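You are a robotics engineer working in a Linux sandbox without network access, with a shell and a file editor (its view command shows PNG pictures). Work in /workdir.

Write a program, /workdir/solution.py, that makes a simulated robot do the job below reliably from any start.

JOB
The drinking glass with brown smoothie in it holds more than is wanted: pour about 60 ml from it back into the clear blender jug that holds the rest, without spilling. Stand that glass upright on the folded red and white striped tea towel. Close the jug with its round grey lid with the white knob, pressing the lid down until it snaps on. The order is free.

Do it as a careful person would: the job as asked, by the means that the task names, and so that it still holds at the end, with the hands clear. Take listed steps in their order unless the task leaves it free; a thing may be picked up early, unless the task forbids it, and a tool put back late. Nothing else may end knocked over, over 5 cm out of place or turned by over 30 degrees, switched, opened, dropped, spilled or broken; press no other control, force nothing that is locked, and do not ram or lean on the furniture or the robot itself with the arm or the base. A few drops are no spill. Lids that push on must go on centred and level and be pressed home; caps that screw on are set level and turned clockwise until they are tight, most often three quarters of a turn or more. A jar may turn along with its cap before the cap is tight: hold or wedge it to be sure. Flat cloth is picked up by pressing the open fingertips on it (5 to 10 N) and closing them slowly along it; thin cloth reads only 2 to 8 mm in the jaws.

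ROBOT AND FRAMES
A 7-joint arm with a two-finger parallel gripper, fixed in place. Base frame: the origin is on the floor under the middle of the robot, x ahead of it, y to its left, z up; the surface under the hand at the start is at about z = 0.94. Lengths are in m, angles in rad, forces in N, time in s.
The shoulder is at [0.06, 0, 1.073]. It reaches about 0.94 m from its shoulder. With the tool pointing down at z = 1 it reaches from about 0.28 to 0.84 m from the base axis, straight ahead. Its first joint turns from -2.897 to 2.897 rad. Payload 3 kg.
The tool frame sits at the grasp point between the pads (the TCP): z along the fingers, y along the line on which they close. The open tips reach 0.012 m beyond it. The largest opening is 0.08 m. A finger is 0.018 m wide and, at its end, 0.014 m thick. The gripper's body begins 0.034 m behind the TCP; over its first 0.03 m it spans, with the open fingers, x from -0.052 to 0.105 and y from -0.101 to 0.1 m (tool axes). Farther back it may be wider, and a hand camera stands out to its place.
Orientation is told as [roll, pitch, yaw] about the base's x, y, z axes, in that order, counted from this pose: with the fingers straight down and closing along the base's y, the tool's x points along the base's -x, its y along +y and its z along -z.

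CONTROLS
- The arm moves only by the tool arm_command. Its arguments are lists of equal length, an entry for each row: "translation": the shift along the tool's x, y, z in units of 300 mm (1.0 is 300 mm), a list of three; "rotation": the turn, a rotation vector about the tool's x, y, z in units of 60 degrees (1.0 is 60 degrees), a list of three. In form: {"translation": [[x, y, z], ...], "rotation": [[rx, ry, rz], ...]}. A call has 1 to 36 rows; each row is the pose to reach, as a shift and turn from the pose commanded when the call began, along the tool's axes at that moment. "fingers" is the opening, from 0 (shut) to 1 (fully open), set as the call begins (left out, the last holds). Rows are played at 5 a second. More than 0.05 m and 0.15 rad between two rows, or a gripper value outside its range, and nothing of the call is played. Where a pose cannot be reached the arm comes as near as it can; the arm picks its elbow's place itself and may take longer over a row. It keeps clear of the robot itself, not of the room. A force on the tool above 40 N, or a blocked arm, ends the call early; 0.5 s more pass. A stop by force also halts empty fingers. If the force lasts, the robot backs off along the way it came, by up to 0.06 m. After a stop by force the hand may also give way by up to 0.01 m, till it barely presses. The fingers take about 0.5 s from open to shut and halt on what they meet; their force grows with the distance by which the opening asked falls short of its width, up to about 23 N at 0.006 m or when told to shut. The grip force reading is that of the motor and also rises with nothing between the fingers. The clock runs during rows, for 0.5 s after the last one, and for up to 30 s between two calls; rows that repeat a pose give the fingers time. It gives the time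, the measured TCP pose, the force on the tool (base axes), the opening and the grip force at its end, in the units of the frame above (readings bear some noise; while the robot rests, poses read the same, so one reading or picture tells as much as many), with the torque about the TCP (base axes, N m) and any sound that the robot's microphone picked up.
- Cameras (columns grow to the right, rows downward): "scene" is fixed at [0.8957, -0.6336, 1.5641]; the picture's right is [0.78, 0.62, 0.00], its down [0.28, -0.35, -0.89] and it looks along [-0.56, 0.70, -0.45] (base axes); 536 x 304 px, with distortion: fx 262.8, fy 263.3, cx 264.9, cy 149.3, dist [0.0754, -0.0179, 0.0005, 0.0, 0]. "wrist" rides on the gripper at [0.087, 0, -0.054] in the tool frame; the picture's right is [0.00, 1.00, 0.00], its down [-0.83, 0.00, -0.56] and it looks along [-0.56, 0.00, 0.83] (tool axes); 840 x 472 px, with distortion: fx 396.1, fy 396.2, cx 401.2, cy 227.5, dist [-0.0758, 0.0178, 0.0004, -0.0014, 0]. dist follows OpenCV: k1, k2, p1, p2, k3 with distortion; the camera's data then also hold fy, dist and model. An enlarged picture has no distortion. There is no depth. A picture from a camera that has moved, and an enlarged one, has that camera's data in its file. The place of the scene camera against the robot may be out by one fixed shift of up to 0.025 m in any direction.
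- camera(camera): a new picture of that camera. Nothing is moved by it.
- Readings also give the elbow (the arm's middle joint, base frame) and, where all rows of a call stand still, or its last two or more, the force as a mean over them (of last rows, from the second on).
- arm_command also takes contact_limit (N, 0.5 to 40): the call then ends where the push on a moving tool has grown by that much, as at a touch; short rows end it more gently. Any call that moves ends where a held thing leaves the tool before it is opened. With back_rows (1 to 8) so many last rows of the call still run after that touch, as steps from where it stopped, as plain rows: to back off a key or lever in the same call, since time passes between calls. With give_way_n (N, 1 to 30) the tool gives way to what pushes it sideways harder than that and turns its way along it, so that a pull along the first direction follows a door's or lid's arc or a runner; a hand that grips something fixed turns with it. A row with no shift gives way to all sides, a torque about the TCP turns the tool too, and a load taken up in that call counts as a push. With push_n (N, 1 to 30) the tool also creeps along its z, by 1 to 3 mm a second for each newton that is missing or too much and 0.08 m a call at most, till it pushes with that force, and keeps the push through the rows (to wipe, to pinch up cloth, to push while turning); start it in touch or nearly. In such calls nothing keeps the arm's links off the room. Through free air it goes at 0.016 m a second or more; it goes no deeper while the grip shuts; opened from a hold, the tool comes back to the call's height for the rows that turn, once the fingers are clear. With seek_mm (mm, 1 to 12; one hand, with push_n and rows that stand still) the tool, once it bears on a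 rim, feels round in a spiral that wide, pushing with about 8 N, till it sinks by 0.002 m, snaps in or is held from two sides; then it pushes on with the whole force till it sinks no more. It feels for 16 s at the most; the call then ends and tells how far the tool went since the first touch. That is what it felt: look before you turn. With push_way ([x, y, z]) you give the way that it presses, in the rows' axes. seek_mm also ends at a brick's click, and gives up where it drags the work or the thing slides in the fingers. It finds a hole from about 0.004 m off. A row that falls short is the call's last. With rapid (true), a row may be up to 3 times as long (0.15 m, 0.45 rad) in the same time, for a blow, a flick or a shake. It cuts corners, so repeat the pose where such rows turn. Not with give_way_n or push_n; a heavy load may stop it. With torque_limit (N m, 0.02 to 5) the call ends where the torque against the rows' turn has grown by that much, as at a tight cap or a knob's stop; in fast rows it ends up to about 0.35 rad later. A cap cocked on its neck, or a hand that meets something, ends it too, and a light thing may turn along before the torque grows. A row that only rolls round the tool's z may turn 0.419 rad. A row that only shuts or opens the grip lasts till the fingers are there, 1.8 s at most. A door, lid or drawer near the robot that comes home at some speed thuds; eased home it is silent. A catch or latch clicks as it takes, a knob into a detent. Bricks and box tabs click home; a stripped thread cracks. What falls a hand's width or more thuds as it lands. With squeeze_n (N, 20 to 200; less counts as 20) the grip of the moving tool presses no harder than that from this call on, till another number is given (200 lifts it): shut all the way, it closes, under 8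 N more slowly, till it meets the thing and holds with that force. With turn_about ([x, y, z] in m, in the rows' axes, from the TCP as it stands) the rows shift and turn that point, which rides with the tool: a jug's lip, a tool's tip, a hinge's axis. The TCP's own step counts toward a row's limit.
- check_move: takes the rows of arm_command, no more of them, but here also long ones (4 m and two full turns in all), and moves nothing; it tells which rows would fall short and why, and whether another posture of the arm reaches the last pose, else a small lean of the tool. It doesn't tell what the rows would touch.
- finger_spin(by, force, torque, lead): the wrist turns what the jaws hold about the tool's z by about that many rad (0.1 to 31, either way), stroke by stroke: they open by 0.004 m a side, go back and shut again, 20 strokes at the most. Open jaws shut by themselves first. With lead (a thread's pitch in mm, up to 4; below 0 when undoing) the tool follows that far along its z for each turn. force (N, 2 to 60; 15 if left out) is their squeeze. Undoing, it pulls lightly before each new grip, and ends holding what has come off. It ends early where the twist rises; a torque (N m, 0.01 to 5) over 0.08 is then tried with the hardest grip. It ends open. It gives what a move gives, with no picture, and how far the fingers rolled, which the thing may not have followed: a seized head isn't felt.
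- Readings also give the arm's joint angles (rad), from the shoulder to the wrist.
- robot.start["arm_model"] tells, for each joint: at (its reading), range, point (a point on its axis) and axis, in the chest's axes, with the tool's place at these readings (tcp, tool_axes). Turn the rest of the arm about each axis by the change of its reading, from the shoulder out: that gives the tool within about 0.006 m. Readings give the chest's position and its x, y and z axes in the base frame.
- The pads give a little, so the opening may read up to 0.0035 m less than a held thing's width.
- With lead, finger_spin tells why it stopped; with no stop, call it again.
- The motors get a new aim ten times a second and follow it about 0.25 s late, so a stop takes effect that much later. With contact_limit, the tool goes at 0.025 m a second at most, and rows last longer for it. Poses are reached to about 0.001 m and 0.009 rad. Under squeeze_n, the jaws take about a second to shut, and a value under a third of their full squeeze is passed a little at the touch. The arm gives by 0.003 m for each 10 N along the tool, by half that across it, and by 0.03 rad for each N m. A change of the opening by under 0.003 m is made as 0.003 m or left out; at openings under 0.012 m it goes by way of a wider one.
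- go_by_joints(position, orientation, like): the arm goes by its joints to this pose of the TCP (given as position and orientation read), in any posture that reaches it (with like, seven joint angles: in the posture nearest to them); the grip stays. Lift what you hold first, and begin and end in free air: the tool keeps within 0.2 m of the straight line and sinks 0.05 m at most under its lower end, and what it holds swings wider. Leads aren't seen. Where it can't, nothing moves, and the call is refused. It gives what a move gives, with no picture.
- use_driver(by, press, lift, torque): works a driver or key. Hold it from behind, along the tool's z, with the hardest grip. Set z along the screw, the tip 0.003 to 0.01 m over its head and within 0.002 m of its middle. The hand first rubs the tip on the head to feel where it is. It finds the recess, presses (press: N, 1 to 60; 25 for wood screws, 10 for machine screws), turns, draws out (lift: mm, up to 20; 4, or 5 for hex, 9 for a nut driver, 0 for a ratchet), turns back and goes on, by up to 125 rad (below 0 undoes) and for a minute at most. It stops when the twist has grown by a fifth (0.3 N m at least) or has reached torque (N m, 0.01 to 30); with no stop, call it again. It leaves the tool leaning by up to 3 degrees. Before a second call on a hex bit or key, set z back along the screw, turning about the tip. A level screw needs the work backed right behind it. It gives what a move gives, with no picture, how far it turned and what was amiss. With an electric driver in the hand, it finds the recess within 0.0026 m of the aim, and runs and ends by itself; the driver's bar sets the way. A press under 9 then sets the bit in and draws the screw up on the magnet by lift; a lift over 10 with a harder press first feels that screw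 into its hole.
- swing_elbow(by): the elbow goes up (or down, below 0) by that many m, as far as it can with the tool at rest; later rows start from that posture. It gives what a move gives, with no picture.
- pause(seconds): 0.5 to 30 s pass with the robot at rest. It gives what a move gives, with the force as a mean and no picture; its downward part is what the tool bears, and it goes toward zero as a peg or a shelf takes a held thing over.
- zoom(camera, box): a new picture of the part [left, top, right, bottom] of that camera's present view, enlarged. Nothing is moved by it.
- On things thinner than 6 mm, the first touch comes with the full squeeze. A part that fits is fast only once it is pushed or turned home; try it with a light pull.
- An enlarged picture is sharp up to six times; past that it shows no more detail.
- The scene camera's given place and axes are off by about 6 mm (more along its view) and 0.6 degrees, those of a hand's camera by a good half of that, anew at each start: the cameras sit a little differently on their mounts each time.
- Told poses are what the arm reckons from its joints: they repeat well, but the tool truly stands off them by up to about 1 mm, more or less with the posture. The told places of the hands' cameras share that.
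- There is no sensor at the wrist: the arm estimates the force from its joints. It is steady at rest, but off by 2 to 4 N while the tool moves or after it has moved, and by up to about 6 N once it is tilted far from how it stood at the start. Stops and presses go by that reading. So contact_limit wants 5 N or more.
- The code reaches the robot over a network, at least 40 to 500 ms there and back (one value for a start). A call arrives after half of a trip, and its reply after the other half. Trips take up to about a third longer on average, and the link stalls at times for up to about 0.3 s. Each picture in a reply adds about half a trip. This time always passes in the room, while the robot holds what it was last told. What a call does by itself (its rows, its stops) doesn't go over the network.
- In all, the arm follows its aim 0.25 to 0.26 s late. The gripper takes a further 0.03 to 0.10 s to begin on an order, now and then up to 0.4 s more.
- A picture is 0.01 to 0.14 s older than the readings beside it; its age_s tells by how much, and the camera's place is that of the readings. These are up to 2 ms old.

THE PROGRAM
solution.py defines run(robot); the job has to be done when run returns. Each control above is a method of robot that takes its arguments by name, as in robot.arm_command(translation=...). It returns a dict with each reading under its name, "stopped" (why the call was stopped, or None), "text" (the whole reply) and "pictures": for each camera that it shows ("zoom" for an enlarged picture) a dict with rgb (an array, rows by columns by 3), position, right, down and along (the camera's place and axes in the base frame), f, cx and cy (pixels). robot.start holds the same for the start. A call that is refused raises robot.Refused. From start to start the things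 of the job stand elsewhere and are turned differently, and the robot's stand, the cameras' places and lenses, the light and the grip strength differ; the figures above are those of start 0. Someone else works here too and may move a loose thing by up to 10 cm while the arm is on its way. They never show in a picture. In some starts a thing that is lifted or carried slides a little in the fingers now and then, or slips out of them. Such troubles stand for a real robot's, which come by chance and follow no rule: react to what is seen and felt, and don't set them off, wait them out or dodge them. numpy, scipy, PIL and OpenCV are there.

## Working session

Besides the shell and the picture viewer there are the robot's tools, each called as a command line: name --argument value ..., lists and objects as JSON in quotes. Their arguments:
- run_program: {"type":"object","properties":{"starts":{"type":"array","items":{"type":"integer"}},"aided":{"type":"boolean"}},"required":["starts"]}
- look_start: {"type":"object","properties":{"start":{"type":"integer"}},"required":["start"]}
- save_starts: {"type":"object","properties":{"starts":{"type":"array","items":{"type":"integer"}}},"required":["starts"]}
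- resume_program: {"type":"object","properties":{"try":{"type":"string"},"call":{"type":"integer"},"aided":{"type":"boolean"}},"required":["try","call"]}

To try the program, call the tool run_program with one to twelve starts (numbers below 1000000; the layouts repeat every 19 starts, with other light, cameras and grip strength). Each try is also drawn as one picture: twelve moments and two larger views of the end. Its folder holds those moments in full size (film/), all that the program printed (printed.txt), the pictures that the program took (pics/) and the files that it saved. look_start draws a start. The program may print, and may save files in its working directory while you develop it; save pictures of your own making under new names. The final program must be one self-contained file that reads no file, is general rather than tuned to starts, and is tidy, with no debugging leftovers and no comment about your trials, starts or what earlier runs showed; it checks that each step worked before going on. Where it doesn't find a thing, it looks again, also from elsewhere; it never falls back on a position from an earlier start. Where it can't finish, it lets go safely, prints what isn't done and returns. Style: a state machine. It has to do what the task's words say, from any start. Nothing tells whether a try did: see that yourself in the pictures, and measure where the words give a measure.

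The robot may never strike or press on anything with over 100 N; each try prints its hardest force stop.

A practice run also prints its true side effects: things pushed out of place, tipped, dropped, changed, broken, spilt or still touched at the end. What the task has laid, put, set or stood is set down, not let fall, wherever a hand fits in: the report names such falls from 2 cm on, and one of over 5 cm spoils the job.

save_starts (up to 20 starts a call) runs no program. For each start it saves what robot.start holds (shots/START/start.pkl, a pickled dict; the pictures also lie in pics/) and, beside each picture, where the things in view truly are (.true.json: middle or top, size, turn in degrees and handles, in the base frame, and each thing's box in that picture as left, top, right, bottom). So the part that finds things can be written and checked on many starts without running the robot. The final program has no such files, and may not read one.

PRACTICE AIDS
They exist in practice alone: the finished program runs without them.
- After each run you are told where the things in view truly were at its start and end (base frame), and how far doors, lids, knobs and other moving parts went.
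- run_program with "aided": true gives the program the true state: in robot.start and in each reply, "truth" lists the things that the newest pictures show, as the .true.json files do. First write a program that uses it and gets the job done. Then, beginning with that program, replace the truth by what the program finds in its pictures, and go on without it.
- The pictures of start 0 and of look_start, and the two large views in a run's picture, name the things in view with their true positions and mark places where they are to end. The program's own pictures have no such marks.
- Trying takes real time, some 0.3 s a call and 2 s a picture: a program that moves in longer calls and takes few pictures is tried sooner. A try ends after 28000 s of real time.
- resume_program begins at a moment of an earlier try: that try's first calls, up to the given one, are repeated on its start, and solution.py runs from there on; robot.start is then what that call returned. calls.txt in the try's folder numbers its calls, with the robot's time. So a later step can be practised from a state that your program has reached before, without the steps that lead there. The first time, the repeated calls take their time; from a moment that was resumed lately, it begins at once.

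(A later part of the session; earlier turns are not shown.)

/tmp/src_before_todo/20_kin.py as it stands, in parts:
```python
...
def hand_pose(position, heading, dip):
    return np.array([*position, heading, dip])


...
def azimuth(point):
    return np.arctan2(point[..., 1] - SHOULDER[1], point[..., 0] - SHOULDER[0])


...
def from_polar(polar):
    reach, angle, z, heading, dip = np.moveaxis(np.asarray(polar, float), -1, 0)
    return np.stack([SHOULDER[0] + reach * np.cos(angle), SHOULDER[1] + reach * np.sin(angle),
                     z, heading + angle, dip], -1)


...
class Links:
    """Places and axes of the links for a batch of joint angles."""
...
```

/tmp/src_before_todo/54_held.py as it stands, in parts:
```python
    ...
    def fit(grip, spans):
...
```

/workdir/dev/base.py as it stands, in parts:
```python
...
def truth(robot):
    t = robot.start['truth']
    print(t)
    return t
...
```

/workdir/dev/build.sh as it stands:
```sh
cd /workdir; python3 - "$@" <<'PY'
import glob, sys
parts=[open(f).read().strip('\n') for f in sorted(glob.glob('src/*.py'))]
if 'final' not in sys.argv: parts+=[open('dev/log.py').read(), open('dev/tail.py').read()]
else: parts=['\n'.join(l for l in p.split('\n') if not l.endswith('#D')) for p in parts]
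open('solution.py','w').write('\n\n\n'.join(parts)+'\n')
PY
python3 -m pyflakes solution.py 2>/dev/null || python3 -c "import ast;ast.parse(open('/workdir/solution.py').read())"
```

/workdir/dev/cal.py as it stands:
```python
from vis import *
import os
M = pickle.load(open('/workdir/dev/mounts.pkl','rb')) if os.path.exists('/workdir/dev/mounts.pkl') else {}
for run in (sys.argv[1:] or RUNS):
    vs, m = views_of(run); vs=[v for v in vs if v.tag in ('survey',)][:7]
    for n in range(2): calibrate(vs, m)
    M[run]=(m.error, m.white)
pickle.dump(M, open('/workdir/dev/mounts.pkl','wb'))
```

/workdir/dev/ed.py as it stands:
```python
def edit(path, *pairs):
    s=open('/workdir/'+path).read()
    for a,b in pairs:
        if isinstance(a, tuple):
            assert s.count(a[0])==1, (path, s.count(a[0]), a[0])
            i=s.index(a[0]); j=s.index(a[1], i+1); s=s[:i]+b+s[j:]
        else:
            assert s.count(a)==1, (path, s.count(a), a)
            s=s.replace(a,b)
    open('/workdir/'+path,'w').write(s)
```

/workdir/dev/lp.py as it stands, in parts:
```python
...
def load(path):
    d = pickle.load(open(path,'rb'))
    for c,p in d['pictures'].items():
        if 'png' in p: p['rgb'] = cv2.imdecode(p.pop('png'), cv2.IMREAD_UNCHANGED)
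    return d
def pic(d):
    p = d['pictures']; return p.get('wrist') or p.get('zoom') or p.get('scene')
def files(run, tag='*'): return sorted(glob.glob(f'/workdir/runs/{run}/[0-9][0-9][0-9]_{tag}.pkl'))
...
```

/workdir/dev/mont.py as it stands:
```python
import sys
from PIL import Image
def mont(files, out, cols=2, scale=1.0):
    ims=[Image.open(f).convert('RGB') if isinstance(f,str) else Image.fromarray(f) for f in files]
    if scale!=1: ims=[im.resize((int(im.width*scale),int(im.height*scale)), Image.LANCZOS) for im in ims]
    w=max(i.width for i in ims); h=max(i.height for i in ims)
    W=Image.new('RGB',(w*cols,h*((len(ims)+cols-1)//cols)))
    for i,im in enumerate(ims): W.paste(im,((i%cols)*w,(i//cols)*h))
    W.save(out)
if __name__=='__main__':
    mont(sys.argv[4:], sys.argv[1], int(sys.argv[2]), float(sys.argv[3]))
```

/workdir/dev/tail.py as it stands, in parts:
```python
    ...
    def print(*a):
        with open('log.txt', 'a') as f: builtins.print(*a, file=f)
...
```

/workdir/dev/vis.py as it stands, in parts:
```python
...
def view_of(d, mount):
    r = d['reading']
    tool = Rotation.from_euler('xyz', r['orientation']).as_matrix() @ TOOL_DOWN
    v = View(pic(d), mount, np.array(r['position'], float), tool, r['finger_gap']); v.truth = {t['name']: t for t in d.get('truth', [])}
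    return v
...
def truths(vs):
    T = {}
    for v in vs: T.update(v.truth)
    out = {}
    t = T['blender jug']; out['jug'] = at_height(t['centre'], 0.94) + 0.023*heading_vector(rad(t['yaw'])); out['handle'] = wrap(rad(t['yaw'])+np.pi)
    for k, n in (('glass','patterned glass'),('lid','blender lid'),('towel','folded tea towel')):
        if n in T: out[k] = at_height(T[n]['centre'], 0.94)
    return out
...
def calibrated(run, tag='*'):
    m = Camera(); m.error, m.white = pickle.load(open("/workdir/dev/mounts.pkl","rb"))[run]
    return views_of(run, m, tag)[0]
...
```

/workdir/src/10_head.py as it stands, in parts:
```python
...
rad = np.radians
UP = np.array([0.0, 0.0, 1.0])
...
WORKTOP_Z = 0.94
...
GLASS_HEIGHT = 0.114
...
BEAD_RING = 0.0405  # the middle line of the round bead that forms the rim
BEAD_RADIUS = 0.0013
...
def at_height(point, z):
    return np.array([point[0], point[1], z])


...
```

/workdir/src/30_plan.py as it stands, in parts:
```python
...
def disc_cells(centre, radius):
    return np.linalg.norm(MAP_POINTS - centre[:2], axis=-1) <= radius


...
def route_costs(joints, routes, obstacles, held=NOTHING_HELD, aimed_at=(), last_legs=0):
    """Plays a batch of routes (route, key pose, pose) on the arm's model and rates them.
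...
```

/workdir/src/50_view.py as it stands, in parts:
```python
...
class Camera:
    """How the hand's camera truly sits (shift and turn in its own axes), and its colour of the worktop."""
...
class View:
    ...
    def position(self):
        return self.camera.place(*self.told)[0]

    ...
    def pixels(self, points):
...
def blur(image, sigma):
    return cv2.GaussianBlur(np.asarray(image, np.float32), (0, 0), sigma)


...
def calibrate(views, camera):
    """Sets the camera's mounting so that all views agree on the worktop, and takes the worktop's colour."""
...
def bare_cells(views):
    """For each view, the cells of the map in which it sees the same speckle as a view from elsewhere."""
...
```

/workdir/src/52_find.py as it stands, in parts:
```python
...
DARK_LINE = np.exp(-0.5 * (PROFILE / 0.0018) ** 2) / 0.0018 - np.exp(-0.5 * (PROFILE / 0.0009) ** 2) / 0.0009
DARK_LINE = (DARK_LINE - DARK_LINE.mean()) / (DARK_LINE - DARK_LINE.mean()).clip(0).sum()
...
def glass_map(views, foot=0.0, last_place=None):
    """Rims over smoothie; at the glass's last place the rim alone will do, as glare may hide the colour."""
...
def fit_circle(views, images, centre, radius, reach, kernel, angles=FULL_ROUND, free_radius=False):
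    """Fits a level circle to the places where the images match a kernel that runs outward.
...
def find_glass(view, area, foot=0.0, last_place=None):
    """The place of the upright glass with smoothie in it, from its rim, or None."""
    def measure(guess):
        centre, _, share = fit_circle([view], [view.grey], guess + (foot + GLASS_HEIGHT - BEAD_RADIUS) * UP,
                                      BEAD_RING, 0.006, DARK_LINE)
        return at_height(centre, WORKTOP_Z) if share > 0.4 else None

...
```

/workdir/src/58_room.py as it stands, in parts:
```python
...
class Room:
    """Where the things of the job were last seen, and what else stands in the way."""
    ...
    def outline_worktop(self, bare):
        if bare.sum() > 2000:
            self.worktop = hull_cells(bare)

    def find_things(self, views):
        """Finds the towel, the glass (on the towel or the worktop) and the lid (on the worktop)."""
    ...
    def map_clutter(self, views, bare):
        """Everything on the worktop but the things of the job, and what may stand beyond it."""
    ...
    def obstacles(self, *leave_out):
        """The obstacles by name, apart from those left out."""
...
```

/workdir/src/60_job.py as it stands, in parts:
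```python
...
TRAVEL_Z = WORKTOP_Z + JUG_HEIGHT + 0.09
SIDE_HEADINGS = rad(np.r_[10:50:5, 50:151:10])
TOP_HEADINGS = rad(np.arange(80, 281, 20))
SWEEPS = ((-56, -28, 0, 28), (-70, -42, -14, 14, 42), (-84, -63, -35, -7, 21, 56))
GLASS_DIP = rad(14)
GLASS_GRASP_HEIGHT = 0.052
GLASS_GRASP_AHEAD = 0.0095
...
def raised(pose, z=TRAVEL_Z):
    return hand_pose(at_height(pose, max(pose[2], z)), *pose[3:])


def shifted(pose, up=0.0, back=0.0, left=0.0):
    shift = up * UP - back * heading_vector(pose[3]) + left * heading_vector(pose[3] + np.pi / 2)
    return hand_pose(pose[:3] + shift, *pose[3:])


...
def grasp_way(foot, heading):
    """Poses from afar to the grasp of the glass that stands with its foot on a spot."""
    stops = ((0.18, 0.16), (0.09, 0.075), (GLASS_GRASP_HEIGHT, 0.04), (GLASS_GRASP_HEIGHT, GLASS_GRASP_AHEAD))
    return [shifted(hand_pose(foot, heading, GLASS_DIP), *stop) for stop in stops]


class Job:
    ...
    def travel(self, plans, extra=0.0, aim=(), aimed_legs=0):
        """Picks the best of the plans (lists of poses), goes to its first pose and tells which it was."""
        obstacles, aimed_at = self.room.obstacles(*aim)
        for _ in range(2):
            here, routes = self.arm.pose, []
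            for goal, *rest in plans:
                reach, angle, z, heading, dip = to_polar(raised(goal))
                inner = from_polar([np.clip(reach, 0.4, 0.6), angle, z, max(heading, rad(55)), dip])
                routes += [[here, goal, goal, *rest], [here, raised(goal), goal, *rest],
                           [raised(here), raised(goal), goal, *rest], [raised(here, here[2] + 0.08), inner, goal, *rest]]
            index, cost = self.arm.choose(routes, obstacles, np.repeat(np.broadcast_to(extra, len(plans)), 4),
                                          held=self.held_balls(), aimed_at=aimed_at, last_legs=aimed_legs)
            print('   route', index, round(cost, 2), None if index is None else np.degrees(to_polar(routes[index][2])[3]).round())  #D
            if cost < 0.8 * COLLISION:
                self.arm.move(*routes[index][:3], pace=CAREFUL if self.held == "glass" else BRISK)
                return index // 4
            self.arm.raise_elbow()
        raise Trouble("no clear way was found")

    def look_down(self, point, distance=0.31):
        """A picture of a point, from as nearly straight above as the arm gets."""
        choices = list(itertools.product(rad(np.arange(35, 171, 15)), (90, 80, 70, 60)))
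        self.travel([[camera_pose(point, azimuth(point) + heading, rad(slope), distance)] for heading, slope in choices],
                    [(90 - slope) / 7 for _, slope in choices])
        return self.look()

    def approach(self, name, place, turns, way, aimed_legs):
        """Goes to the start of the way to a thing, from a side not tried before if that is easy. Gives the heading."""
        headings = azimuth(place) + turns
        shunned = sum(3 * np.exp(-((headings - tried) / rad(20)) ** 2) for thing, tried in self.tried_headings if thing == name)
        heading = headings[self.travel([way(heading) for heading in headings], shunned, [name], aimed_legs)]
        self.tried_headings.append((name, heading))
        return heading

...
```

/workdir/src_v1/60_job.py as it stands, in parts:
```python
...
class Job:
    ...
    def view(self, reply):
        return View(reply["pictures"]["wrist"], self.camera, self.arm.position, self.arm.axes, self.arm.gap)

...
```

```bash
cd /workdir && for s in 46; do echo "== $s"; head -c 2500 runs/015_start$s/log.txt; done; for s in 38 40 45; do echo "== $s"; grep -v -E '^   (route|lid grip|glass|lid \[)' runs/015_start$s/log.txt | cut -c1-170; done
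```

```text
== 46
survey 0.0
   route 33 0.06 68.0
   jug (array([0.6036, 0.3759, 0.94  ]), np.float64(0.13811554066303094))
   found [ 0.7211 -0.1811  0.94  ] 0.0 [ 0.5807 -0.2686  0.94  ] 0.0 [0.5124 0.0438 0.94  ] [0.6036 0.3759 0.94  ] 0.13811554066303094 4.363323129985824 [ 0.0031  0.0015  0.0037 -0.0037  0.0025 -0.0009]
   route 82 0.32 116.0
   route 65 0.1 101.0
   route 33 0.22 69.0
   route 33 0.06 69.0
take_glass 48.0
   route 7 115.81 19.0
   route 7 115.81 19.0
take_glass: no clear way was found
recover 54.5
survey 57.1
   route 0 0.54 180.0
   route 33 0.89 68.0
   jug (array([0.6035, 0.3754, 0.94  ]), np.float64(0.14031076707049503))
   found [ 0.7209 -0.1807  0.94  ] 0.0 [ 0.5805 -0.2678  0.94  ] 0.0 [0.5124 0.0438 0.94  ] [0.6035 0.3754 0.94  ] 0.14031076707049503 4.328416544945937 [ 0.0027  0.0011  0.0034 -0.004   0.0028 -0.0009]
   route 65 0.41 101.0
   route 65 0.09 101.0
   route 50 0.25 84.0
   route 50 0.06 84.0
take_glass 116.6
   route 4 115.48 19.0
   route 4 115.48 19.0
take_glass: no clear way was found
recover 123.4
survey 126.0
   route 0 0.48 180.0
   route 33 0.38 68.0
   jug (array([0.6032, 0.3762, 0.94  ]), np.float64(0.13925249847303525))
   found [ 0.7214 -0.1812  0.94  ] 0.0 [ 0.5806 -0.2681  0.94  ] 0.0 [0.5124 0.0438 0.94  ] [0.6032 0.3762 0.94  ] 0.13925249847303525 4.328416544945937 [ 0.0023  0.0003  0.0023 -0.0049  0.004  -0.0016]
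   route 65 0.41 101.0
   route 65 0.09 101.0
   route 50 0.26 84.0
   route 50 0.06 84.0
take_glass 188.5
   route 4 115.48 19.0
   route 4 115.48 19.0
take_glass: no clear way was found
recover 196.0
survey 198.6
   route 0 0.48 180.0
   route 33 0.32 68.0
   jug (array([0.6035, 0.3755, 0.94  ]), np.float64(0.1405145883987416))
   found [ 0.721  -0.1805  0.94  ] 0.0 [ 0.5805 -0.2681  0.94  ] 0.0 [0.5124 0.0438 0.94  ] [0.6035 0.3755 0.94  ] 0.1405145883987416 4.328416544945937 [ 0.0028  0.0009  0.0033 -0.0044  0.0025 -0.0006]
   route 65 0.39 101.0
   route 65 0.09 101.0
   route 50 0.25 84.0
   route 50 0.06 84.0
take_glass 252.7
   route 4 115.48 19.0
   route 4 115.48 19.0
take_glass: no clear way was found
recover 259.3
survey 261.9
   route 0 0.48 180.0
   route 33 0.89 68.0
   jug (array([0.6031, 0.3747, 0.94  ]), np.float64(0.14250471119722843))
   found [ 0.721  -0.1808  0.94  ] 0.0 [ 0.5804 -0.2682  0.94  ] 0.0 [0.5124 0.0438 0.94  ] [0.6031 0.3747 0.94  ] 0.14250471119722843 4.328416544945937 [ 0.0023  0.0008  0.0029 -0.0045  0.0032 -0.001 ]
   route 65 0.39 101.0
   route 65 0.09 101.0
   rou== 38
survey 0.0
   jug (array([0.5498, 0.204 , 0.94  ]), np.float64(0.14150953310062253))
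   found [ 0.7294 -0.153   0.94  ] 0.0 [ 0.5796 -0.2692  0.94  ] 0.0 [ 0.4435 -0.0235  0.94  ] [0.5498 0.204  0.94  ] 0.14150953310062253 1.710422666954443 [ 0.0018  0.00
take_glass 47.0
   grip [61.3 -0.6 -5.2] [14.5 -0. ] 0.0732 tilt 0.5 V 92.2 (0.67, 0.67, 0.79, 15.0)
   grip [23.9  0.3 11.1] [ 9.4 -0.1] 0.0799 tilt 4.5 V 92.2 (0.47, 0.36, 0.76, 11.1)
   grip [23.3  0.3  8.2] [11.1 -0.6] 0.0799 tilt 2.0 V 92.5 (0.61, 0.61, 0.76, 11.7)
   touch True -0.0023 [ 0.7  0.2 -0.8] 
take_glass 83.6
   grip [60.4 -0.1 -5.8] [14.9  0.2] 0.0726 tilt 0.6 V 92.0 (0.7, 0.7, 0.75, 15.4)
   grip [60.7 -0.  -5.6] [14.8  0.2] 0.0726 tilt 0.8 V 92.1 (0.66, 0.66, 0.79, 15.4)
carry_glass 97.3
   grip [60.7  0.  -4.4] [14.6  0.2] 0.0726 tilt 0.5 V 92.5 (0.76, 0.76, 0.79, 14.7)
check_amount 105.7
pour 105.7
   grip [60.9 -0.1 -4.9] [14.8  0.1] 0.0726 tilt 44.5 V 91.7 (0.77, 0.77, 0.74, 14.9)
   jug seen [0.0003 0.0011 0.    ] (0.58, 0.67)
   grip [61.4  0.  -4.7] [15.   0.1] 0.0726 tilt 61.0 V None (0.65, 0.65)
   grip [64.7 -0.1 -5.1] [16.3  0.1] 0.0721 tilt 75.9 V None (0.67, 0.25)
   grip [64.2 -0.1 -4.8] [16.3  0.2] 0.0721 tilt 25.0 V 45.6 (0.73, 0.73, 0.37, 16.2)
   grip [63.6  0.4 -4.6] [16.3  0.3] 0.0721 tilt 0.4 V 44.6 (0.76, 0.76, 0.77, 16.4)
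   POUR from 92.2 aim 35.2 reached 75.9 expected 42.5 left 44.6 extra lag 0.49 poured 47.6
check_amount 131.1
pour 131.1
   grip [64.3 -0.3 -4.3] [16.3 -0.1] 0.0721 tilt 44.8 V 41.9 (0.74, 0.74, 0.46, 16.3)
   jug seen [-0.0002 -0.0011  0.    ] (0.59, 0.66)
   grip [64.4 -0.2 -5. ] [16.5  0.1] 0.0721 tilt 68.5 V None (0.66, 0.66)
   grip [64.9 -0.1 -5.2] [16.3  0.1] 0.0721 tilt 78.3 V None (0.69, 0.69)
   grip [64.2  0.2 -4.5] [16.5  0.2] 0.0721 tilt 25.0 V 30.7 (0.73, 0.73, 0.57, 16.0)
   grip [63.8  0.4 -4.5] [16.3  0.3] 0.0721 tilt 0.1 V 33.0 (0.75, 0.75, 0.79, 16.4)
   POUR from 43.5 aim 33.9 reached 78.3 expected 33.0 left 33.0 extra lag 0.46 poured 59.2
check_amount 154.8
stand_glass 154.8
   grip [63.6 -0.2 -5.1] [16.6  0.3] 0.0721 tilt 19.5 V 31.6 (0.67, 0.67, 0.58, 16.3)
   towel [0.0012 0.0035 0.    ] (0.85, np.float64(0.009))
   grip [63.4  0.1 -4.7] [16.4  0.3] 0.0721 tilt 0.6 V 31.7 (0.66, 0.66, 0.74, 16.2)
   towel [-0.0026 -0.0005  0.    ] (0.44, np.float64(0.006))
   grip [63.9 -0.3 -4.7] [16.4  0.3] 0.0721 tilt 0.3 V 31.7 (0.64, 0.64, 0.71, 16.4)
   touch True -0.0004 [-0.2 -2.  -0.2] 
   towel [ 0.    -0.005  0.   ] (0.77, np.float64(0.003))
take_lid 181.3
   jug (array([0.5498, 0.2041, 0.94  ]), np.float64(0.14782122735969236))
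   JUG SAYS 63.7 handle 1.7453292519943295
seat_lid 199.7
   jug seen [ 0.0004 -0.0002  0.    ] [0.0008 0.0009 0.    ] (0.59, 0.41)
   touch True -0.0005 [-0.1 -1.4  0. ] 
press_lid 216.5
   push [0.5495 0.2034 1.2107] [-0.2  -1.24 13.18] 
   push [0.5498 0.2037 1.2099] [ 2.3   0.5  20.62] snap
inspect 230.1
   lid on jug [0.5501 0.2042 0.94  ]
   towel [0. 0. 0.] (0.62, np.float64(0.003))
Poured about 61 ml. The job is done.
== 40
survey 0.0
   jug (array([0.5085, 0.2587, 0.94  ]), np.float64(0.14150251653596504))
   found [ 0.8857 -0.2034  0.94  ] 0.0 [ 0.5794 -0.2692  0.94  ] 0.0 [ 0.575 -0.045  0.94 ] [0.5085 0.2587 0.94  ] 0.14150251653596504 2.9670597283903604 [-0.0025  0.0018
take_glass 54.6
   grip [60.2  0.1 -2.2] [13.3  0.1] 0.0734 tilt 0.7 V 87.4 (0.62, 0.58, 0.53, 13.7)
   grip [28.  -0.2  4. ] [14.5  0.5] 0.0797 tilt 1.0 V 84.7 (0.47, 0.36, 0.58, 14.7)
   grip [29.7 -0.8  7.5] [12.3  0.6] 0.0787 tilt 2.2 V 86.6 (0.43, 0.25, 0.79, 13.3)
   touch True 0.0003 [ 0.4 -2.8  0.2] 
take_glass 92.0
take_glass: the glass is not where it was
recover 93.9
survey 101.9
   jug (array([0.5085, 0.2589, 0.94  ]), np.float64(0.14120657204936088))
   found [ 0.8848 -0.2036  0.94  ] 0.0 [ 0.5795 -0.269   0.94  ] 0.0 [ 0.5744 -0.0452  0.94  ] [0.5085 0.2589 0.94  ] 0.14120657204936088 2.9670597283903604 [-0.0025  0.0
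take_glass 166.5
   grip [60.9 -0.3 -3.2] [13.1  0.1] 0.0727 tilt 1.0 V 88.4 (0.57, 0.57, 0.57, 13.7)
   grip [20.8 -0.1 14.9] [ 3.  -0.1] 0.0799 tilt 11.0 V 89.7 (0.57, 0.27, 0.49, 3.1)
   grip [20.8  0.  15.1] [3. 0.] 0.0799 tilt 10.3 V 90.2 (0.55, 0.54, 0.52, 3.1)
   touch True -0.0033 [-1.3 -3.  -2.1] 
take_glass 206.5
   grip [61.8 -0.1 -5.4] [14.4  0.1] 0.0732 tilt 0.3 V 87.8 (0.56, 0.56, 0.78, 15.1)
   grip [61.4 -0.4 -5.3] [13.9  0. ] 0.0732 tilt 0.3 V 91.4 (0.52, 0.52, 0.72, 13.5)
carry_glass 221.5
   grip [62.   0.7 -4.5] [14.6  0.2] 0.0732 tilt 0.6 V 87.9 (0.73, 0.73, 0.78, 14.7)
check_amount 233.3
pour 233.3
   grip [63.1  0.5 -4.8] [16.  -0.2] 0.0727 tilt 43.5 V 89.0 (0.74, 0.43, 0.69, 16.1)
   jug seen [0.001  0.0008 0.    ] (0.49, 0.56)
   grip [63.1  0.7 -4.9] [16.3 -0.2] 0.0727 tilt 61.3 V None (0.66, 0.66)
   grip [63.2  0.8 -4.7] [15.9 -0.2] 0.0727 tilt 78.4 V None (0.68, 0.68)
   grip [62.7  0.7 -4.4] [16.  -0.2] 0.0727 tilt 24.9 V 30.6 (0.7, 0.7, 0.82, 15.8)
   grip [62.4  0.9 -4.5] [16.  -0.1] 0.0727 tilt 0.1 V 32.2 (0.74, 0.74, 0.75, 16.2)
   POUR from 88.2 aim 30.9 reached 78.39 expected 30.7 left 30.7 extra lag -0.01 poured 57.2
check_amount 260.9
stand_glass 260.9
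   grip [62.6 -0.2 -4.1] [16.  -0.1] 0.0727 tilt 20.2 V 31.8 (0.76, 0.76, 0.74, 15.7)
   towel [0.0016 0.0018 0.    ] (0.86, np.float64(0.009))
   grip [62.7  0.1 -4.4] [16.  -0.1] 0.0725 tilt 0.4 V 31.9 (0.74, 0.74, 0.74, 15.7)
   towel [-0.0013 -0.0008  0.    ] (0.43, np.float64(0.006))
   grip [62.  -0.1 -4.7] [15.9 -0.2] 0.0725 tilt 0.4 V 31.7 (0.73, 0.73, 0.64, 15.8)
   touch True -0.0003 [ 0.4 -2.3 -0.4] 
   towel [-0.0054 -0.0028  0.    ] (0.76, np.float64(0.003))
take_lid 290.7
   jug (array([0.5088, 0.2589, 0.94  ]), np.float64(0.14712232407846074))
   JUG SAYS 59.7 handle 2.9321531433504737
seat_lid 310.5
   jug seen [-0.0005  0.0001  0.    ] [-0.0006  0.0003  0.    ] (0.69, 0.53)
   touch True -0.0011 [ 0.7 -1.4  1.7] 
press_lid 330.5
   push [0.5078 0.2571 1.2105] [-0.57 -1.7  13.13] 
   push [0.5078 0.2575 1.2095] [-3.21 -0.88 20.27] snap
inspect 345.3
   lid on jug [0.5089 0.2587 0.94  ]
   towel [-0.0017  0.0002  0.    ] (0.62, np.float64(0.006))
Poured about 56 ml. The job is done.
== 45
survey 0.0
   jug (array([0.533 , 0.3486, 0.94  ]), np.float64(0.14064039459654198))
   found [0.882  0.1296 0.94  ] 0.0 [ 0.5783 -0.2693  0.94  ] 0.0 [0.4085 0.0015 0.94  ] [0.533  0.3486 0.94  ] 0.14064039459654198 2.5830872929516078 [ 0.0008 -0.0002 -0
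take_glass 58.1
   grip [59.7  0.  -3.9] [14.1 -0.1] 0.0736 tilt 0.6 V 84.2 (0.57, 0.3, 0.65, 14.5)
   grip [59.1 -0.3 -3.5] [14.1 -0. ] 0.0736 tilt 0.3 V 83.9 (0.69, 0.69, 0.58, 14.3)
carry_glass 82.0
   grip [59.4  1.3 -4.1] [14.6  0.4] 0.0736 tilt 0.7 V 85.2 (0.67, 0.67, 0.67, 14.6)
check_amount 89.9
pour 89.9
   grip [59.5  1.6 -5. ] [14.8  0.5] 0.0736 tilt 44.7 V 85.1 (0.68, 0.68, 0.86, 15.1)
   jug seen [-0.0002  0.0023  0.    ] (0.56, 0.66)
   grip [59.8  1.1 -4.7] [15.1  0.3] 0.0736 tilt 61.8 V None (0.68, 0.68)
   grip [60.1  1.2 -4.6] [14.5  0.3] 0.0736 tilt 80.0 V None (0.64, 0.64)
   grip [59.6  0.9 -4.2] [14.5  0.4] 0.0736 tilt 24.9 V 23.6 (0.54, 0.54, 0.76, 14.9)
   grip [59.1  1.2 -4.4] [14.5  0.5] 0.0736 tilt 0.5 V 24.6 (0.68, 0.68, 0.69, 14.5)
   POUR from 84.7 aim 27.2 reached 80.0 expected 23.9 left 23.9 extra lag -0.13 poured 60.3
check_amount 120.5
stand_glass 120.5
   grip [59.5  0.5 -3.8] [14.5  0. ] 0.0736 tilt 21.7 V None (0.65, 0.65, 0.09, 14.5)
   towel [0.0025 0.0031 0.    ] (0.9, np.float64(0.009))
   grip [59.4  0.4 -3.6] [14.   0.2] 0.0736 tilt 0.5 V 24.8 (0.69, 0.69, 0.77, 14.2)
   towel [0.0015 0.0026 0.    ] (0.44, np.float64(0.006))
   grip [59.2  0.2 -3.5] [14.   0.2] 0.0736 tilt 0.1 V 24.5 (0.7, 0.7, 0.76, 14.3)
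   touch True -0.0008 [-2.1 -3.8 -2.6] 
   towel [ 0.0009 -0.0047  0.    ] (0.73, np.float64(0.006))
take_lid 153.5
   jug (array([0.5332, 0.3486, 0.94  ]), np.float64(0.14663052893865852))
   JUG SAYS 60.5 handle 2.5830872929516078
seat_lid 176.8
   jug seen [0.0002 0.0009 0.    ] [0.0009 0.0008 0.    ] (0.52, 0.61)
   touch True -0.0014 [-0.6  2.2  0. ] 
press_lid 197.8
   push [0.5328 0.3478 1.2088] [ 0.03  4.89 12.4 ] snap
inspect 211.0
   lid on jug [0.5334 0.3487 0.94  ]
   towel [0. 0. 0.] (0.63, np.float64(0.003))
Poured about 60 ml. The job is done.
```

```bash
cd /workdir && cat dev/lp.py | head -50; ls runs/015_start46 | head -20 | tr '\n' ' '; ls runs/015_start40 | sed -n 14,30p | tr '\n' ' '; ls runs/015_start46/film | head -3
```

```text
import pickle, glob, sys, cv2, numpy as np
sys.path.insert(0,'/workdir/dev')
from mont import mont
def load(path):
    d = pickle.load(open(path,'rb'))
    for c,p in d['pictures'].items():
        if 'png' in p: p['rgb'] = cv2.imdecode(p.pop('png'), cv2.IMREAD_UNCHANGED)
    return d
def pic(d):
    p = d['pictures']; return p.get('wrist') or p.get('zoom') or p.get('scene')
def files(run, tag='*'): return sorted(glob.glob(f'/workdir/runs/{run}/[0-9][0-9][0-9]_{tag}.pkl'))
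if __name__=='__main__':
    fs = files(sys.argv[1]); idx = [int(i) for i in sys.argv[4:]] or range(len(fs))
    mont([pic(load(fs[i]))['rgb'] for i in idx], '/workdir/pics/a.png', int(sys.argv[2]), float(sys.argv[3]))
000_start.pkl 001_audit.pkl 002_survey.pkl 003_survey.pkl 004_survey.pkl 005_survey.pkl 006_survey.pkl 007_survey.pkl 008_survey.pkl 009_survey.pkl 010_survey.pkl 011_survey.pkl 012_survey.pkl 013_survey.pkl 014_survey.pkl 015_survey.pkl 016_survey.pkl 017_survey.pkl 018_survey.pkl 019_survey.pkl 013_survey.pkl 014_take_glass.pkl 015_take_glass.pkl 016_take_glass.pkl 017_take_glass.pkl 018_take_glass.pkl 019_take_glass.pkl 020_survey.pkl 021_survey.pkl 022_survey.pkl 023_survey.pkl 024_survey.pkl 025_survey.pkl 026_survey.pkl 027_survey.pkl 028_survey.pkl 029_survey.pkl 00_0s.png
01_34s.png
02_61s.png
```

```bash
cd /workdir && python3 - <<'EOF'
import sys; sys.path.insert(0,'dev')
from lp import *
a=files('015_start46'); b=files('015_start40')
ims=[pic(load(f))['rgb'] for f in (a[0],a[6],a[12],b[19])]
ims=[cv2.resize(i,(840,472)) for i in ims]
mont(ims,'/workdir/pics/a.png',2,0.9)
EOF
```

```text
(no output)
```

View /workdir/pics/a.png

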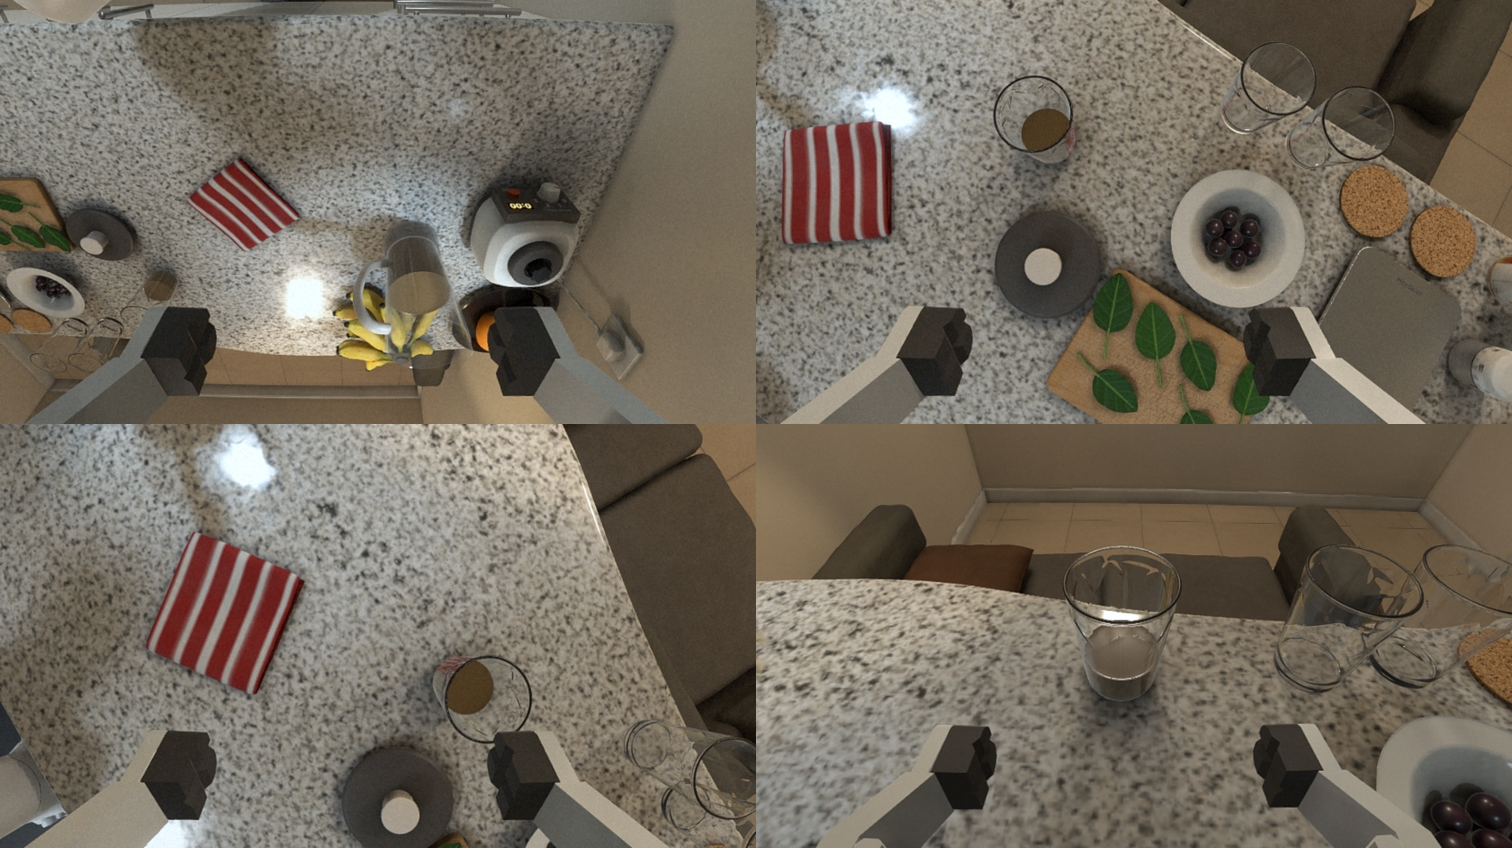

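```bash
cd /workdir/dev && cat >> vis.py <<'EOF'
def room_of(run):
    """room after the first survey, joints and pose"""
    m=Camera(); vs=[]; last=None
    for f in files(run,'*')[2:]:
        if 'survey' not in f: break
        d=load(f); vs.append(view_of(d,m)); last=d['reading']
        if len(vs)>=13: break
    import re
    n=next((i for i,v in enumerate(vs) if v.position[2]<1.41 and i>3),7)
    for _ in range(2): calibrate(vs[:n],m)
    room=Room(); bare=bare_cells(vs[:n]); room.outline_worktop(bare.any(0)); room.find_things(vs[:n])
    T=truths(vs); room.jug=T['jug']; room.handle=T['handle']
    room.map_clutter(vs,bare_cells(vs))
    return room,vs,last
EOF
cat > t27.py <<'EOF'
from vis import *
exec(compile(open('/workdir/src/60_job.py').read(),'job','exec'))
np.set_printoptions(suppress=True,linewidth=200,precision=2)
room,vs,last=room_of(sys.argv[1])
print(room.glass,room.lid,room.towel)
q=np.array(last['joint angles']); L=Links(q[None]); T=L.tool[0]
here=hand_pose(L.tcp[0],np.arctan2(T[0,1],-T[1,1]),np.arctan2(-T[2,2],T[2,0]))
obs,aimed=room.obstacles('glass')
names=['c0.03','c0.06','c.1','c.14','c.19','spare','beyond','base','jug','lid','knob','towel']
print(names)
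for turn in rad(np.r_[-60:151:10]):
    h=azimuth(room.glass)+turn
    way=grasp_way(room.glass,h); way.append(shifted(way[-1],0.15))
    route=np.array([[here,raised(here),raised(way[0]),*way]])
    print(round(np.degrees(turn)),np.array([route_costs(q,route,[])[0]]),np.array([route_costs(q,route,[o])[0]-route_costs(q,route,[])[0] for o in obs]))
EOF
python3 t27.py 015_start46
```

```text
[ 0.72 -0.18  0.94] [ 0.58 -0.27  0.94] [0.51 0.04 0.94]
['c0.03', 'c0.06', 'c.1', 'c.14', 'c.19', 'spare', 'beyond', 'base', 'jug', 'lid', 'knob', 'towel']
-60 [1009.74] [0. 0. 0. 0. 0. 0. 0. 0. 0. 0. 0. 0.]
-50 [1010.39] [0. 0. 0. 0. 0. 0. 0. 0. 0. 0. 0. 0.]
-40 [1011.75] [0. 0. 0. 0. 0. 0. 0. 0. 0. 0. 0. 0.]
-30 [1007.53] [0. 0. 0. 0. 0. 0. 0. 0. 0. 0. 0. 0.]
-20 [1007.47] [0. 0. 0. 0. 0. 0. 0. 0. 0. 0. 0. 0.]
-10 [1008.25] [0. 0. 0. 0. 0. 0. 0. 0. 0. 0. 0. 0.]
0 [1008.29] [0. 0. 0. 0. 0. 0. 0. 0. 0. 0. 0. 0.]
10 [7.45] [  0.     0.     0.     0.     0.     0.     0.     0.     0.     0.   113.33   0.  ]
20 [1.53] [  0.     0.     0.     0.     0.     0.     0.     0.     0.   112.27 110.86   0.  ]
30 [1.36] [  0.     0.     0.     1.44  46.23   0.     0.     0.     0.   124.79 114.38   0.  ]
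40 [1.21] [  0.     0.14   1.46  49.46  58.25   0.     0.     0.     0.   131.77 133.44   0.  ]
50 [1.09] [  0.28  45.67  59.41  64.61  67.2    0.     0.     0.     0.   131.77 133.45   0.  ]
60 [1.01] [  0.36  46.93  74.12  77.07  77.29   0.     0.     0.     0.   131.76 123.35   0.  ]
70 [0.98] [  0.73  50.35  74.21  77.08  87.52   0.     0.     0.     0.   114.41   4.48   0.  ]
80 [1006.83] [0. 0. 0. 0. 0. 0. 0. 0. 0. 0. 0. 0.]
90 [1158.65] [ 53.94   2.98   3.18   3.21   3.25   0.     0.     0.     0.   221.69 134.84  41.54]
100 [1191.79] [ 0.01  0.01  0.03  0.05  0.05  0.    0.    0.    0.    0.    0.   50.5 ]
110 [1143.46] [28.51  0.01  0.04  0.07  0.09  0.    0.    0.    0.    0.    0.   68.23]
120 [1160.01] [ 0.    0.    0.05  0.07  0.08  0.    0.    0.    0.    0.    0.   79.43]
130 [1144.93] [ 57.28  59.44   0.02   0.05   0.06   0.     0.     0.     0.   145.01 165.66   0.  ]
140 [1154.97] [ 66.23  51.83  37.83  33.54  33.65   0.     0.     0.     0.   207.48 121.41   0.  ]
150 [1188.17] [ 83.08  69.53  74.17  72.38  56.8    0.     0.     0.     0.   325.69 234.49   0.  ]
```

```bash
cd /workdir/dev && sed -i 's/np.r_\[-60:151:10\]/np.r_[0:30:2,70:100:4,200:361:10]/' t27.py && python3 t27.py 015_start46
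```

```text
[ 0.72 -0.18  0.94] [ 0.58 -0.27  0.94] [0.51 0.04 0.94]
['c0.03', 'c0.06', 'c.1', 'c.14', 'c.19', 'spare', 'beyond', 'base', 'jug', 'lid', 'knob', 'towel']
0 [1008.29] [0. 0. 0. 0. 0. 0. 0. 0. 0. 0. 0. 0.]
2 [1008.37] [0. 0. 0. 0. 0. 0. 0. 0. 0. 0. 0. 0.]
4 [1008.77] [0. 0. 0. 0. 0. 0. 0. 0. 0. 0. 0. 0.]
6 [1007.78] [0. 0. 0. 0. 0. 0. 0. 0. 0. 0. 0. 0.]
8 [1007.64] [0.   0.   0.   0.   0.   0.   0.   0.   0.   0.   6.73 0.  ]
10 [7.45] [  0.     0.     0.     0.     0.     0.     0.     0.     0.     0.   113.33   0.  ]
12 [4.11] [  0.     0.     0.     0.     0.     0.     0.     0.     0.     0.02 112.52   0.  ]
14 [2.25] [  0.     0.     0.     0.     0.     0.     0.     0.     0.     1.33 113.33   0.  ]
16 [1.61] [  0.     0.     0.     0.     0.     0.     0.     0.     0.     1.14 113.16   0.  ]
18 [1.57] [  0.     0.     0.     0.     0.     0.     0.     0.     0.     5.33 113.16   0.  ]
20 [1.53] [  0.     0.     0.     0.     0.     0.     0.     0.     0.   112.27 110.86   0.  ]
22 [1.49] [  0.     0.     0.     0.     0.06   0.     0.     0.     0.   112.27   7.63   0.  ]
24 [1.46] [  0.     0.     0.     0.06   0.5    0.     0.     0.     0.   112.28   7.63   0.  ]
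26 [1.42] [  0.     0.     0.     0.23   2.08   0.     0.     0.     0.   120.25   4.11   0.  ]
28 [1.39] [  0.     0.     0.     0.73   3.65   0.     0.     0.     0.   124.61   6.68   0.  ]
70 [0.98] [  0.73  50.35  74.21  77.08  87.52   0.     0.     0.     0.   114.41   4.48   0.  ]
74 [1.] [  1.13  50.98  74.21  77.    87.53   0.     0.     0.     0.     6.34 110.17   0.  ]
78 [4.55] [  1.26  52.75  71.49  71.63  87.52   0.     0.     0.     0.     1.51 112.34   0.  ]
82 [1011.44] [ 0.    0.01  0.39 47.25 54.13  0.    0.    0.    0.    0.    0.    0.  ]
86 [1189.58] [ 58.5   45.99   0.03   0.09   0.12   0.     0.     0.     0.   325.72   7.02   0.  ]
90 [1158.65] [ 53.94   2.98   3.18   3.21   3.25   0.     0.     0.     0.   221.69 134.84  41.54]
94 [1151.46] [16.23  0.    0.09  0.11  0.14  0.    0.    0.    0.    0.    0.    0.  ]
98 [1140.77] [ 0.    0.01 32.42 38.52 38.54  0.    0.    0.    0.    0.    0.   50.22]
200 [1176.3] [83.06 86.28 83.08 83.1  76.1   0.    0.    0.    0.    1.04  0.    0.  ]
210 [1018.29] [46.45 48.08 46.56 51.22 71.12  0.    0.    0.    0.    0.    0.    0.  ]
220 [1133.33] [73.44 87.99 88.01 88.02 88.02  0.    0.    0.    0.    0.    0.    0.  ]
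230 [1125.33] [63.95 88.52 88.53 88.53 88.55  0.    0.    0.    0.    0.    0.    0.  ]
240 [1013.68] [ 0.    1.39 59.2  86.27 86.17  0.    0.    0.    0.    0.    0.    0.  ]
250 [1312.98] [86.3  86.33 86.35 86.39 81.13  0.    0.    0.    0.    0.    0.    0.  ]
260 [1216.53] [86.34 86.36 86.38 86.38 86.38  0.    0.    0.    0.   43.04  0.    0.  ]
270 [1192.07] [86.27 86.28 86.3  86.33 86.35  0.    0.    0.    0.    0.26  0.    0.  ]
280 [1006.87] [0. 0. 0. 0. 0. 0. 0. 0. 0. 0. 0. 0.]
290 [1.01] [0.   0.   0.   0.   0.   0.   0.   0.   0.55 0.   0.   0.  ]
300 [1.04] [0. 0. 0. 0. 0. 0. 0. 0. 0. 0. 0. 0.]
310 [1.13] [0. 0. 0. 0. 0. 0. 0. 0. 0. 0. 0. 0.]
320 [1.25] [0. 0. 0. 0. 0. 0. 0. 0. 0. 0. 0. 0.]
330 [1.4] [0. 0. 0. 0. 0. 0. 0. 0. 0. 0. 0. 0.]
340 [1.56] [0. 0. 0. 0. 0. 0. 0. 0. 0. 0. 0. 0.]
350 [5.38] [0. 0. 0. 0. 0. 0. 0. 0. 0. 0. 0. 0.]
360 [1008.28] [0. 0. 0. 0. 0. 0. 0. 0. 0. 0. 0. 0.]
```

```bash
cd /workdir/dev && python3 cal.py 015_start40 015_start38 015_start45 015_start46 && cat > t28.py <<'EOF'
# standing glass views
from vis import *
np.set_printoptions(suppress=True,linewidth=200,precision=1)
for run in sys.argv[1:]:
    vs=calibrated(run)
    for v in vs:
        if v.tag in('take_glass','stand_glass','inspect') and v.gap>0.08 and 'patterned glass' in v.truth:
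            c=np.array(v.truth['patterned glass']['centre']); foot=0.017 if c[2]>1.005 else 0.0
            if c[2]>1.02 or (v.pixels(c)<0).any(): continue
            p=at_height(c,0.94)
            m=blur(glass_map([v],foot,p)*disc_cells(p,0.14),1.0)
            near=m[disc_cells(p,0.01)].max(); other=m[~disc_cells(p,0.03)].max()
            cc,_,share=fit_circle([v],[v.grey],p+(foot+GLASS_HEIGHT-BEAD_RADIUS)*UP+[0.002,0.002,0],BEAD_RING,0.006,DARK_LINE)
            f=find_glass(v,disc_cells(p,0.14),foot,p)
            print(run,v.file.split('/')[-1],'dist %.2f map %.3f other %.3f share %.2f'%(np.linalg.norm(v.position-c),near,other,share),(cc-p)[:2]*1000,None if f is None else (f-p)[:2]*1000)
EOF
python3 t28.py 015_start40 015_start38 015_start45 014_start43 014_start44 014_start40
```

```text
014_start44 014_take_glass.pkl dist 0.29 map 0.294 other 0.014 share 0.67 [-0.6 -0.1] [-0.6 -0.1]
014_start44 015_take_glass.pkl dist 0.16 map 0.198 other 0.018 share 0.55 [-0.5 -0.3] [-0.5 -0.3]
014_start44 033_take_glass.pkl dist 0.29 map 0.240 other 0.013 share 0.64 [-0.4  0.5] [-0.4  0.5]
014_start44 034_take_glass.pkl dist 0.16 map 0.252 other 0.017 share 0.62 [-0.1  0.1] [-0.1  0.1]
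014_start44 052_stand_glass.pkl dist 0.28 map 0.267 other 0.029 share 0.87 [-0.3  0.1] [-0.3  0.1]
014_start44 061_inspect.pkl dist 0.37 map 0.337 other 0.086 share 1.00 [-0.2  0.2] [-0.2  0.2]
```

```bash
cd /workdir/dev && sed -i 's/v.gap>0.08 and/v.gap>0.0795 and/' t28.py && python3 t28.py 015_start40 015_start38 015_start45 014_start43 014_start40 | grep -v "dist 0.0"
```

```text
015_start40 014_take_glass.pkl dist 0.29 map 0.154 other 0.051 share 0.67 [-1.5  0.3] [-1.5  0.3]
015_start40 015_take_glass.pkl dist 0.17 map 0.199 other 0.053 share 0.86 [-0.9  0.6] [-0.9  0.6]
015_start40 019_take_glass.pkl dist 0.29 map 0.119 other 0.043 share 0.65 [-1.9  0.8] None
015_start40 033_take_glass.pkl dist 0.29 map 0.138 other 0.045 share 0.71 [-1.3  0.8] [-1.3  0.8]
015_start40 034_take_glass.pkl dist 0.17 map 0.194 other 0.057 share 0.88 [-0.8  1. ] [-0.8  1. ]
015_start40 038_take_glass.pkl dist 0.30 map 0.197 other 0.047 share 0.75 [-1.4  1. ] [-1.4  1. ]
015_start40 039_take_glass.pkl dist 0.17 map 0.221 other 0.057 share 0.85 [-0.7  0.5] [-0.7  0.5]
015_start40 051_stand_glass.pkl dist 0.29 map 0.333 other 0.017 share 0.99 [-0.1  1.2] [-0.1  1.2]
015_start40 059_inspect.pkl dist 0.53 map 0.000 other 0.000 share 0.00 [2. 2.] None
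015_start40 060_inspect.pkl dist 0.38 map 0.356 other 0.076 share 1.00 [-0.   0.8] [-0.   0.8]
015_start38 014_take_glass.pkl dist 0.29 map 0.154 other 0.009 share 0.61 [-1.2  0.7] [-1.2  0.7]
015_start38 015_take_glass.pkl dist 0.17 map 0.123 other 0.022 share 0.54 [-1.8  0.5] [-1.8  0.5]
015_start38 019_take_glass.pkl dist 0.29 map 0.182 other 0.009 share 0.60 [-1.5  0.9] [-1.5  0.9]
015_start38 020_take_glass.pkl dist 0.17 map 0.160 other 0.023 share 0.52 [-2.   0.5] [-2.   0.5]
015_start38 037_stand_glass.pkl dist 0.29 map 0.212 other 0.033 share 0.66 [-1.2  0.8] [-1.2  0.8]
015_start38 045_inspect.pkl dist 0.49 map 0.000 other 0.011 share 0.00 [2. 2.] None
015_start38 046_inspect.pkl dist 0.37 map 0.335 other 0.076 share 1.00 [-0.4  0.7] [-0.4  0.7]
015_start45 014_take_glass.pkl dist 0.29 map 0.223 other 0.084 share 0.89 [-1.  -0.5] [-1.  -0.5]
015_start45 015_take_glass.pkl dist 0.17 map 0.232 other 0.069 share 0.94 [-0.6 -0.4] [-0.6 -0.4]
015_start45 027_stand_glass.pkl dist 0.29 map 0.279 other 0.022 share 0.76 [ 0.4 -0.5] [ 0.4 -0.5]
015_start45 035_inspect.pkl dist 0.56 map 0.000 other 0.004 share 0.00 [2. 2.] None
015_start45 036_inspect.pkl dist 0.38 map 0.324 other 0.078 share 1.00 [-0.1 -0.5] [-0.1 -0.5]
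014_start43 014_take_glass.pkl dist 0.29 map 0.298 other 0.028 share 0.73 [-0.8 -0.7] [-0.8 -0.7]
014_start43 015_take_glass.pkl dist 0.17 map 0.255 other 0.019 share 0.57 [-1.2 -0.9] [-1.2 -1. ]
014_start43 036_stand_glass.pkl dist 0.28 map 0.264 other 0.037 share 0.79 [ 0.1 -1.3] [ 0.1 -1.3]
014_start43 045_inspect.pkl dist 0.38 map 0.301 other 0.092 share 0.98 [ 0.8 -0.4] [ 0.8 -0.4]
014_start43 066_inspect.pkl dist 0.38 map 0.323 other 0.092 share 0.95 [ 0.2 -1.2] [ 0.2 -1.2]
014_start43 110_inspect.pkl dist 0.38 map 0.323 other 0.092 share 0.97 [ 0.1 -1.2] [ 0.1 -1.2]
014_start43 189_inspect.pkl dist 0.38 map 0.315 other 0.090 share 0.95 [-0.2 -1.2] [-0.2 -1.2]
014_start40 014_take_glass.pkl dist 0.30 map 0.148 other 0.056 share 0.66 [-1.2  0.5] [-1.2  0.5]
014_start40 015_take_glass.pkl dist 0.17 map 0.255 other 0.054 share 0.81 [0.2 0.3] [0.2 0.3]
014_start40 028_stand_glass.pkl dist 0.28 map 0.336 other 0.020 share 1.00 [-0.4  0.9] [-0.4  0.9]
014_start40 029_take_glass.pkl dist 0.29 map 0.298 other 0.026 share 0.90 [-0.3  0.9] [-0.3  0.9]
014_start40 030_take_glass.pkl dist 0.17 map 0.284 other 0.017 share 0.57 [-0.2  0.3] [-0.2  0.3]
014_start40 055_take_glass.pkl dist 0.29 map 0.221 other 0.016 share 0.66 [0.2 0.6] [0.2 0.6]
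014_start40 056_take_glass.pkl dist 0.17 map 0.167 other 0.015 share 0.55 [0.5 1.1] [0.5 1.1]
```

```bash
cd /workdir && cat > /tmp/e3.py <<'EOF'
import sys; sys.path.insert(0,'/workdir/dev')
from ed import edit
edit('src/52_find.py',
 (('''        centre, _, share = fit_circle([view], [view.grey], guess + (foot + GLASS_HEIGHT''', '''        return at_height(centre, WORKTOP_Z) if share > 0.4 else None'''),
  '''        grey, rim = view.grey, guess + (foot + GLASS_HEIGHT - BEAD_RADIUS) * UP
        fits = [fit_circle([view], [grey], rim + [x, y, 0.0], BEAD_RING, 0.004, DARK_LINE)
                for x, y in itertools.product((-0.005, 0.0, 0.005), repeat=2)]
        centre, _, share = max(fits, key=lambda fit: fit[2])
'''))
edit('src/60_job.py',
 ("SIDE_HEADINGS = rad(np.r_[10:50:5, 50:151:10])", "SIDE_HEADINGS = rad(np.r_[10:50:5, 50:151:10, 210:311:10, 315:351:5])"),
 ("inner = from_polar([np.clip(reach, 0.4, 0.6), angle, z, max(heading, rad(55)), dip])", "inner = from_polar([np.clip(reach, 0.4, 0.6), angle, z, np.clip(heading, rad(55), rad(305)), dip])"),
 ("rad(np.arange(35, 171, 15)), (90, 80, 70, 60)", "rad(np.arange(35, 326, 15)), (90, 80, 70, 60)"),
 ('''        headings = azimuth(place) + turns
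        shunned = sum(3 * np.exp(-((headings - tried) / rad(20)) ** 2) for thing, tried in self.tried_headings if thing == name)
''','''        headings = azimuth(place) + turns
        shunned = MIRRORED_COST * (turns > np.pi) + sum(3 * np.exp(-((headings - tried) / rad(20)) ** 2)
                                                        for thing, tried in self.tried_headings if thing == name)
'''),
 ("GLASS_DIP = rad(14)\n","MIRRORED_COST = 1.5  # the wrist has less room to turn at headings past half a turn\nGLASS_DIP = rad(14)\n"))
EOF
python3 /tmp/e3.py && sh dev/build.sh && cd dev && python3 t28.py 015_start40 015_start38 015_start45  | grep -v "dist 0.0" | grep take_glass
```

```text
015_start40 014_take_glass.pkl dist 0.29 map 0.154 other 0.051 share 0.67 [-1.5  0.3] [-1.5  0.3]
015_start40 015_take_glass.pkl dist 0.17 map 0.199 other 0.053 share 0.86 [-0.9  0.6] [-0.9  0.5]
015_start40 019_take_glass.pkl dist 0.29 map 0.119 other 0.043 share 0.65 [-1.9  0.8] None
015_start40 033_take_glass.pkl dist 0.29 map 0.138 other 0.045 share 0.71 [-1.3  0.8] [-1.3  0.8]
015_start40 034_take_glass.pkl dist 0.17 map 0.194 other 0.057 share 0.88 [-0.8  1. ] [-0.8  1. ]
015_start40 038_take_glass.pkl dist 0.30 map 0.197 other 0.047 share 0.75 [-1.4  1. ] [-1.4  1. ]
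015_start40 039_take_glass.pkl dist 0.17 map 0.221 other 0.057 share 0.85 [-0.7  0.5] [-0.7  0.4]
015_start38 014_take_glass.pkl dist 0.29 map 0.154 other 0.009 share 0.61 [-1.2  0.7] [-1.1  1.1]
015_start38 015_take_glass.pkl dist 0.17 map 0.123 other 0.022 share 0.54 [-1.8  0.5] [-1.8  0.5]
015_start38 019_take_glass.pkl dist 0.29 map 0.182 other 0.009 share 0.60 [-1.5  0.9] [-1.5  1. ]
015_start38 020_take_glass.pkl dist 0.17 map 0.160 other 0.023 share 0.52 [-2.   0.5] [-2.   0.5]
015_start45 014_take_glass.pkl dist 0.29 map 0.223 other 0.084 share 0.89 [-1.  -0.5] [-1.  -0.5]
015_start45 015_take_glass.pkl dist 0.17 map 0.232 other 0.069 share 0.94 [-0.6 -0.4] [-0.6 -0.4]
```

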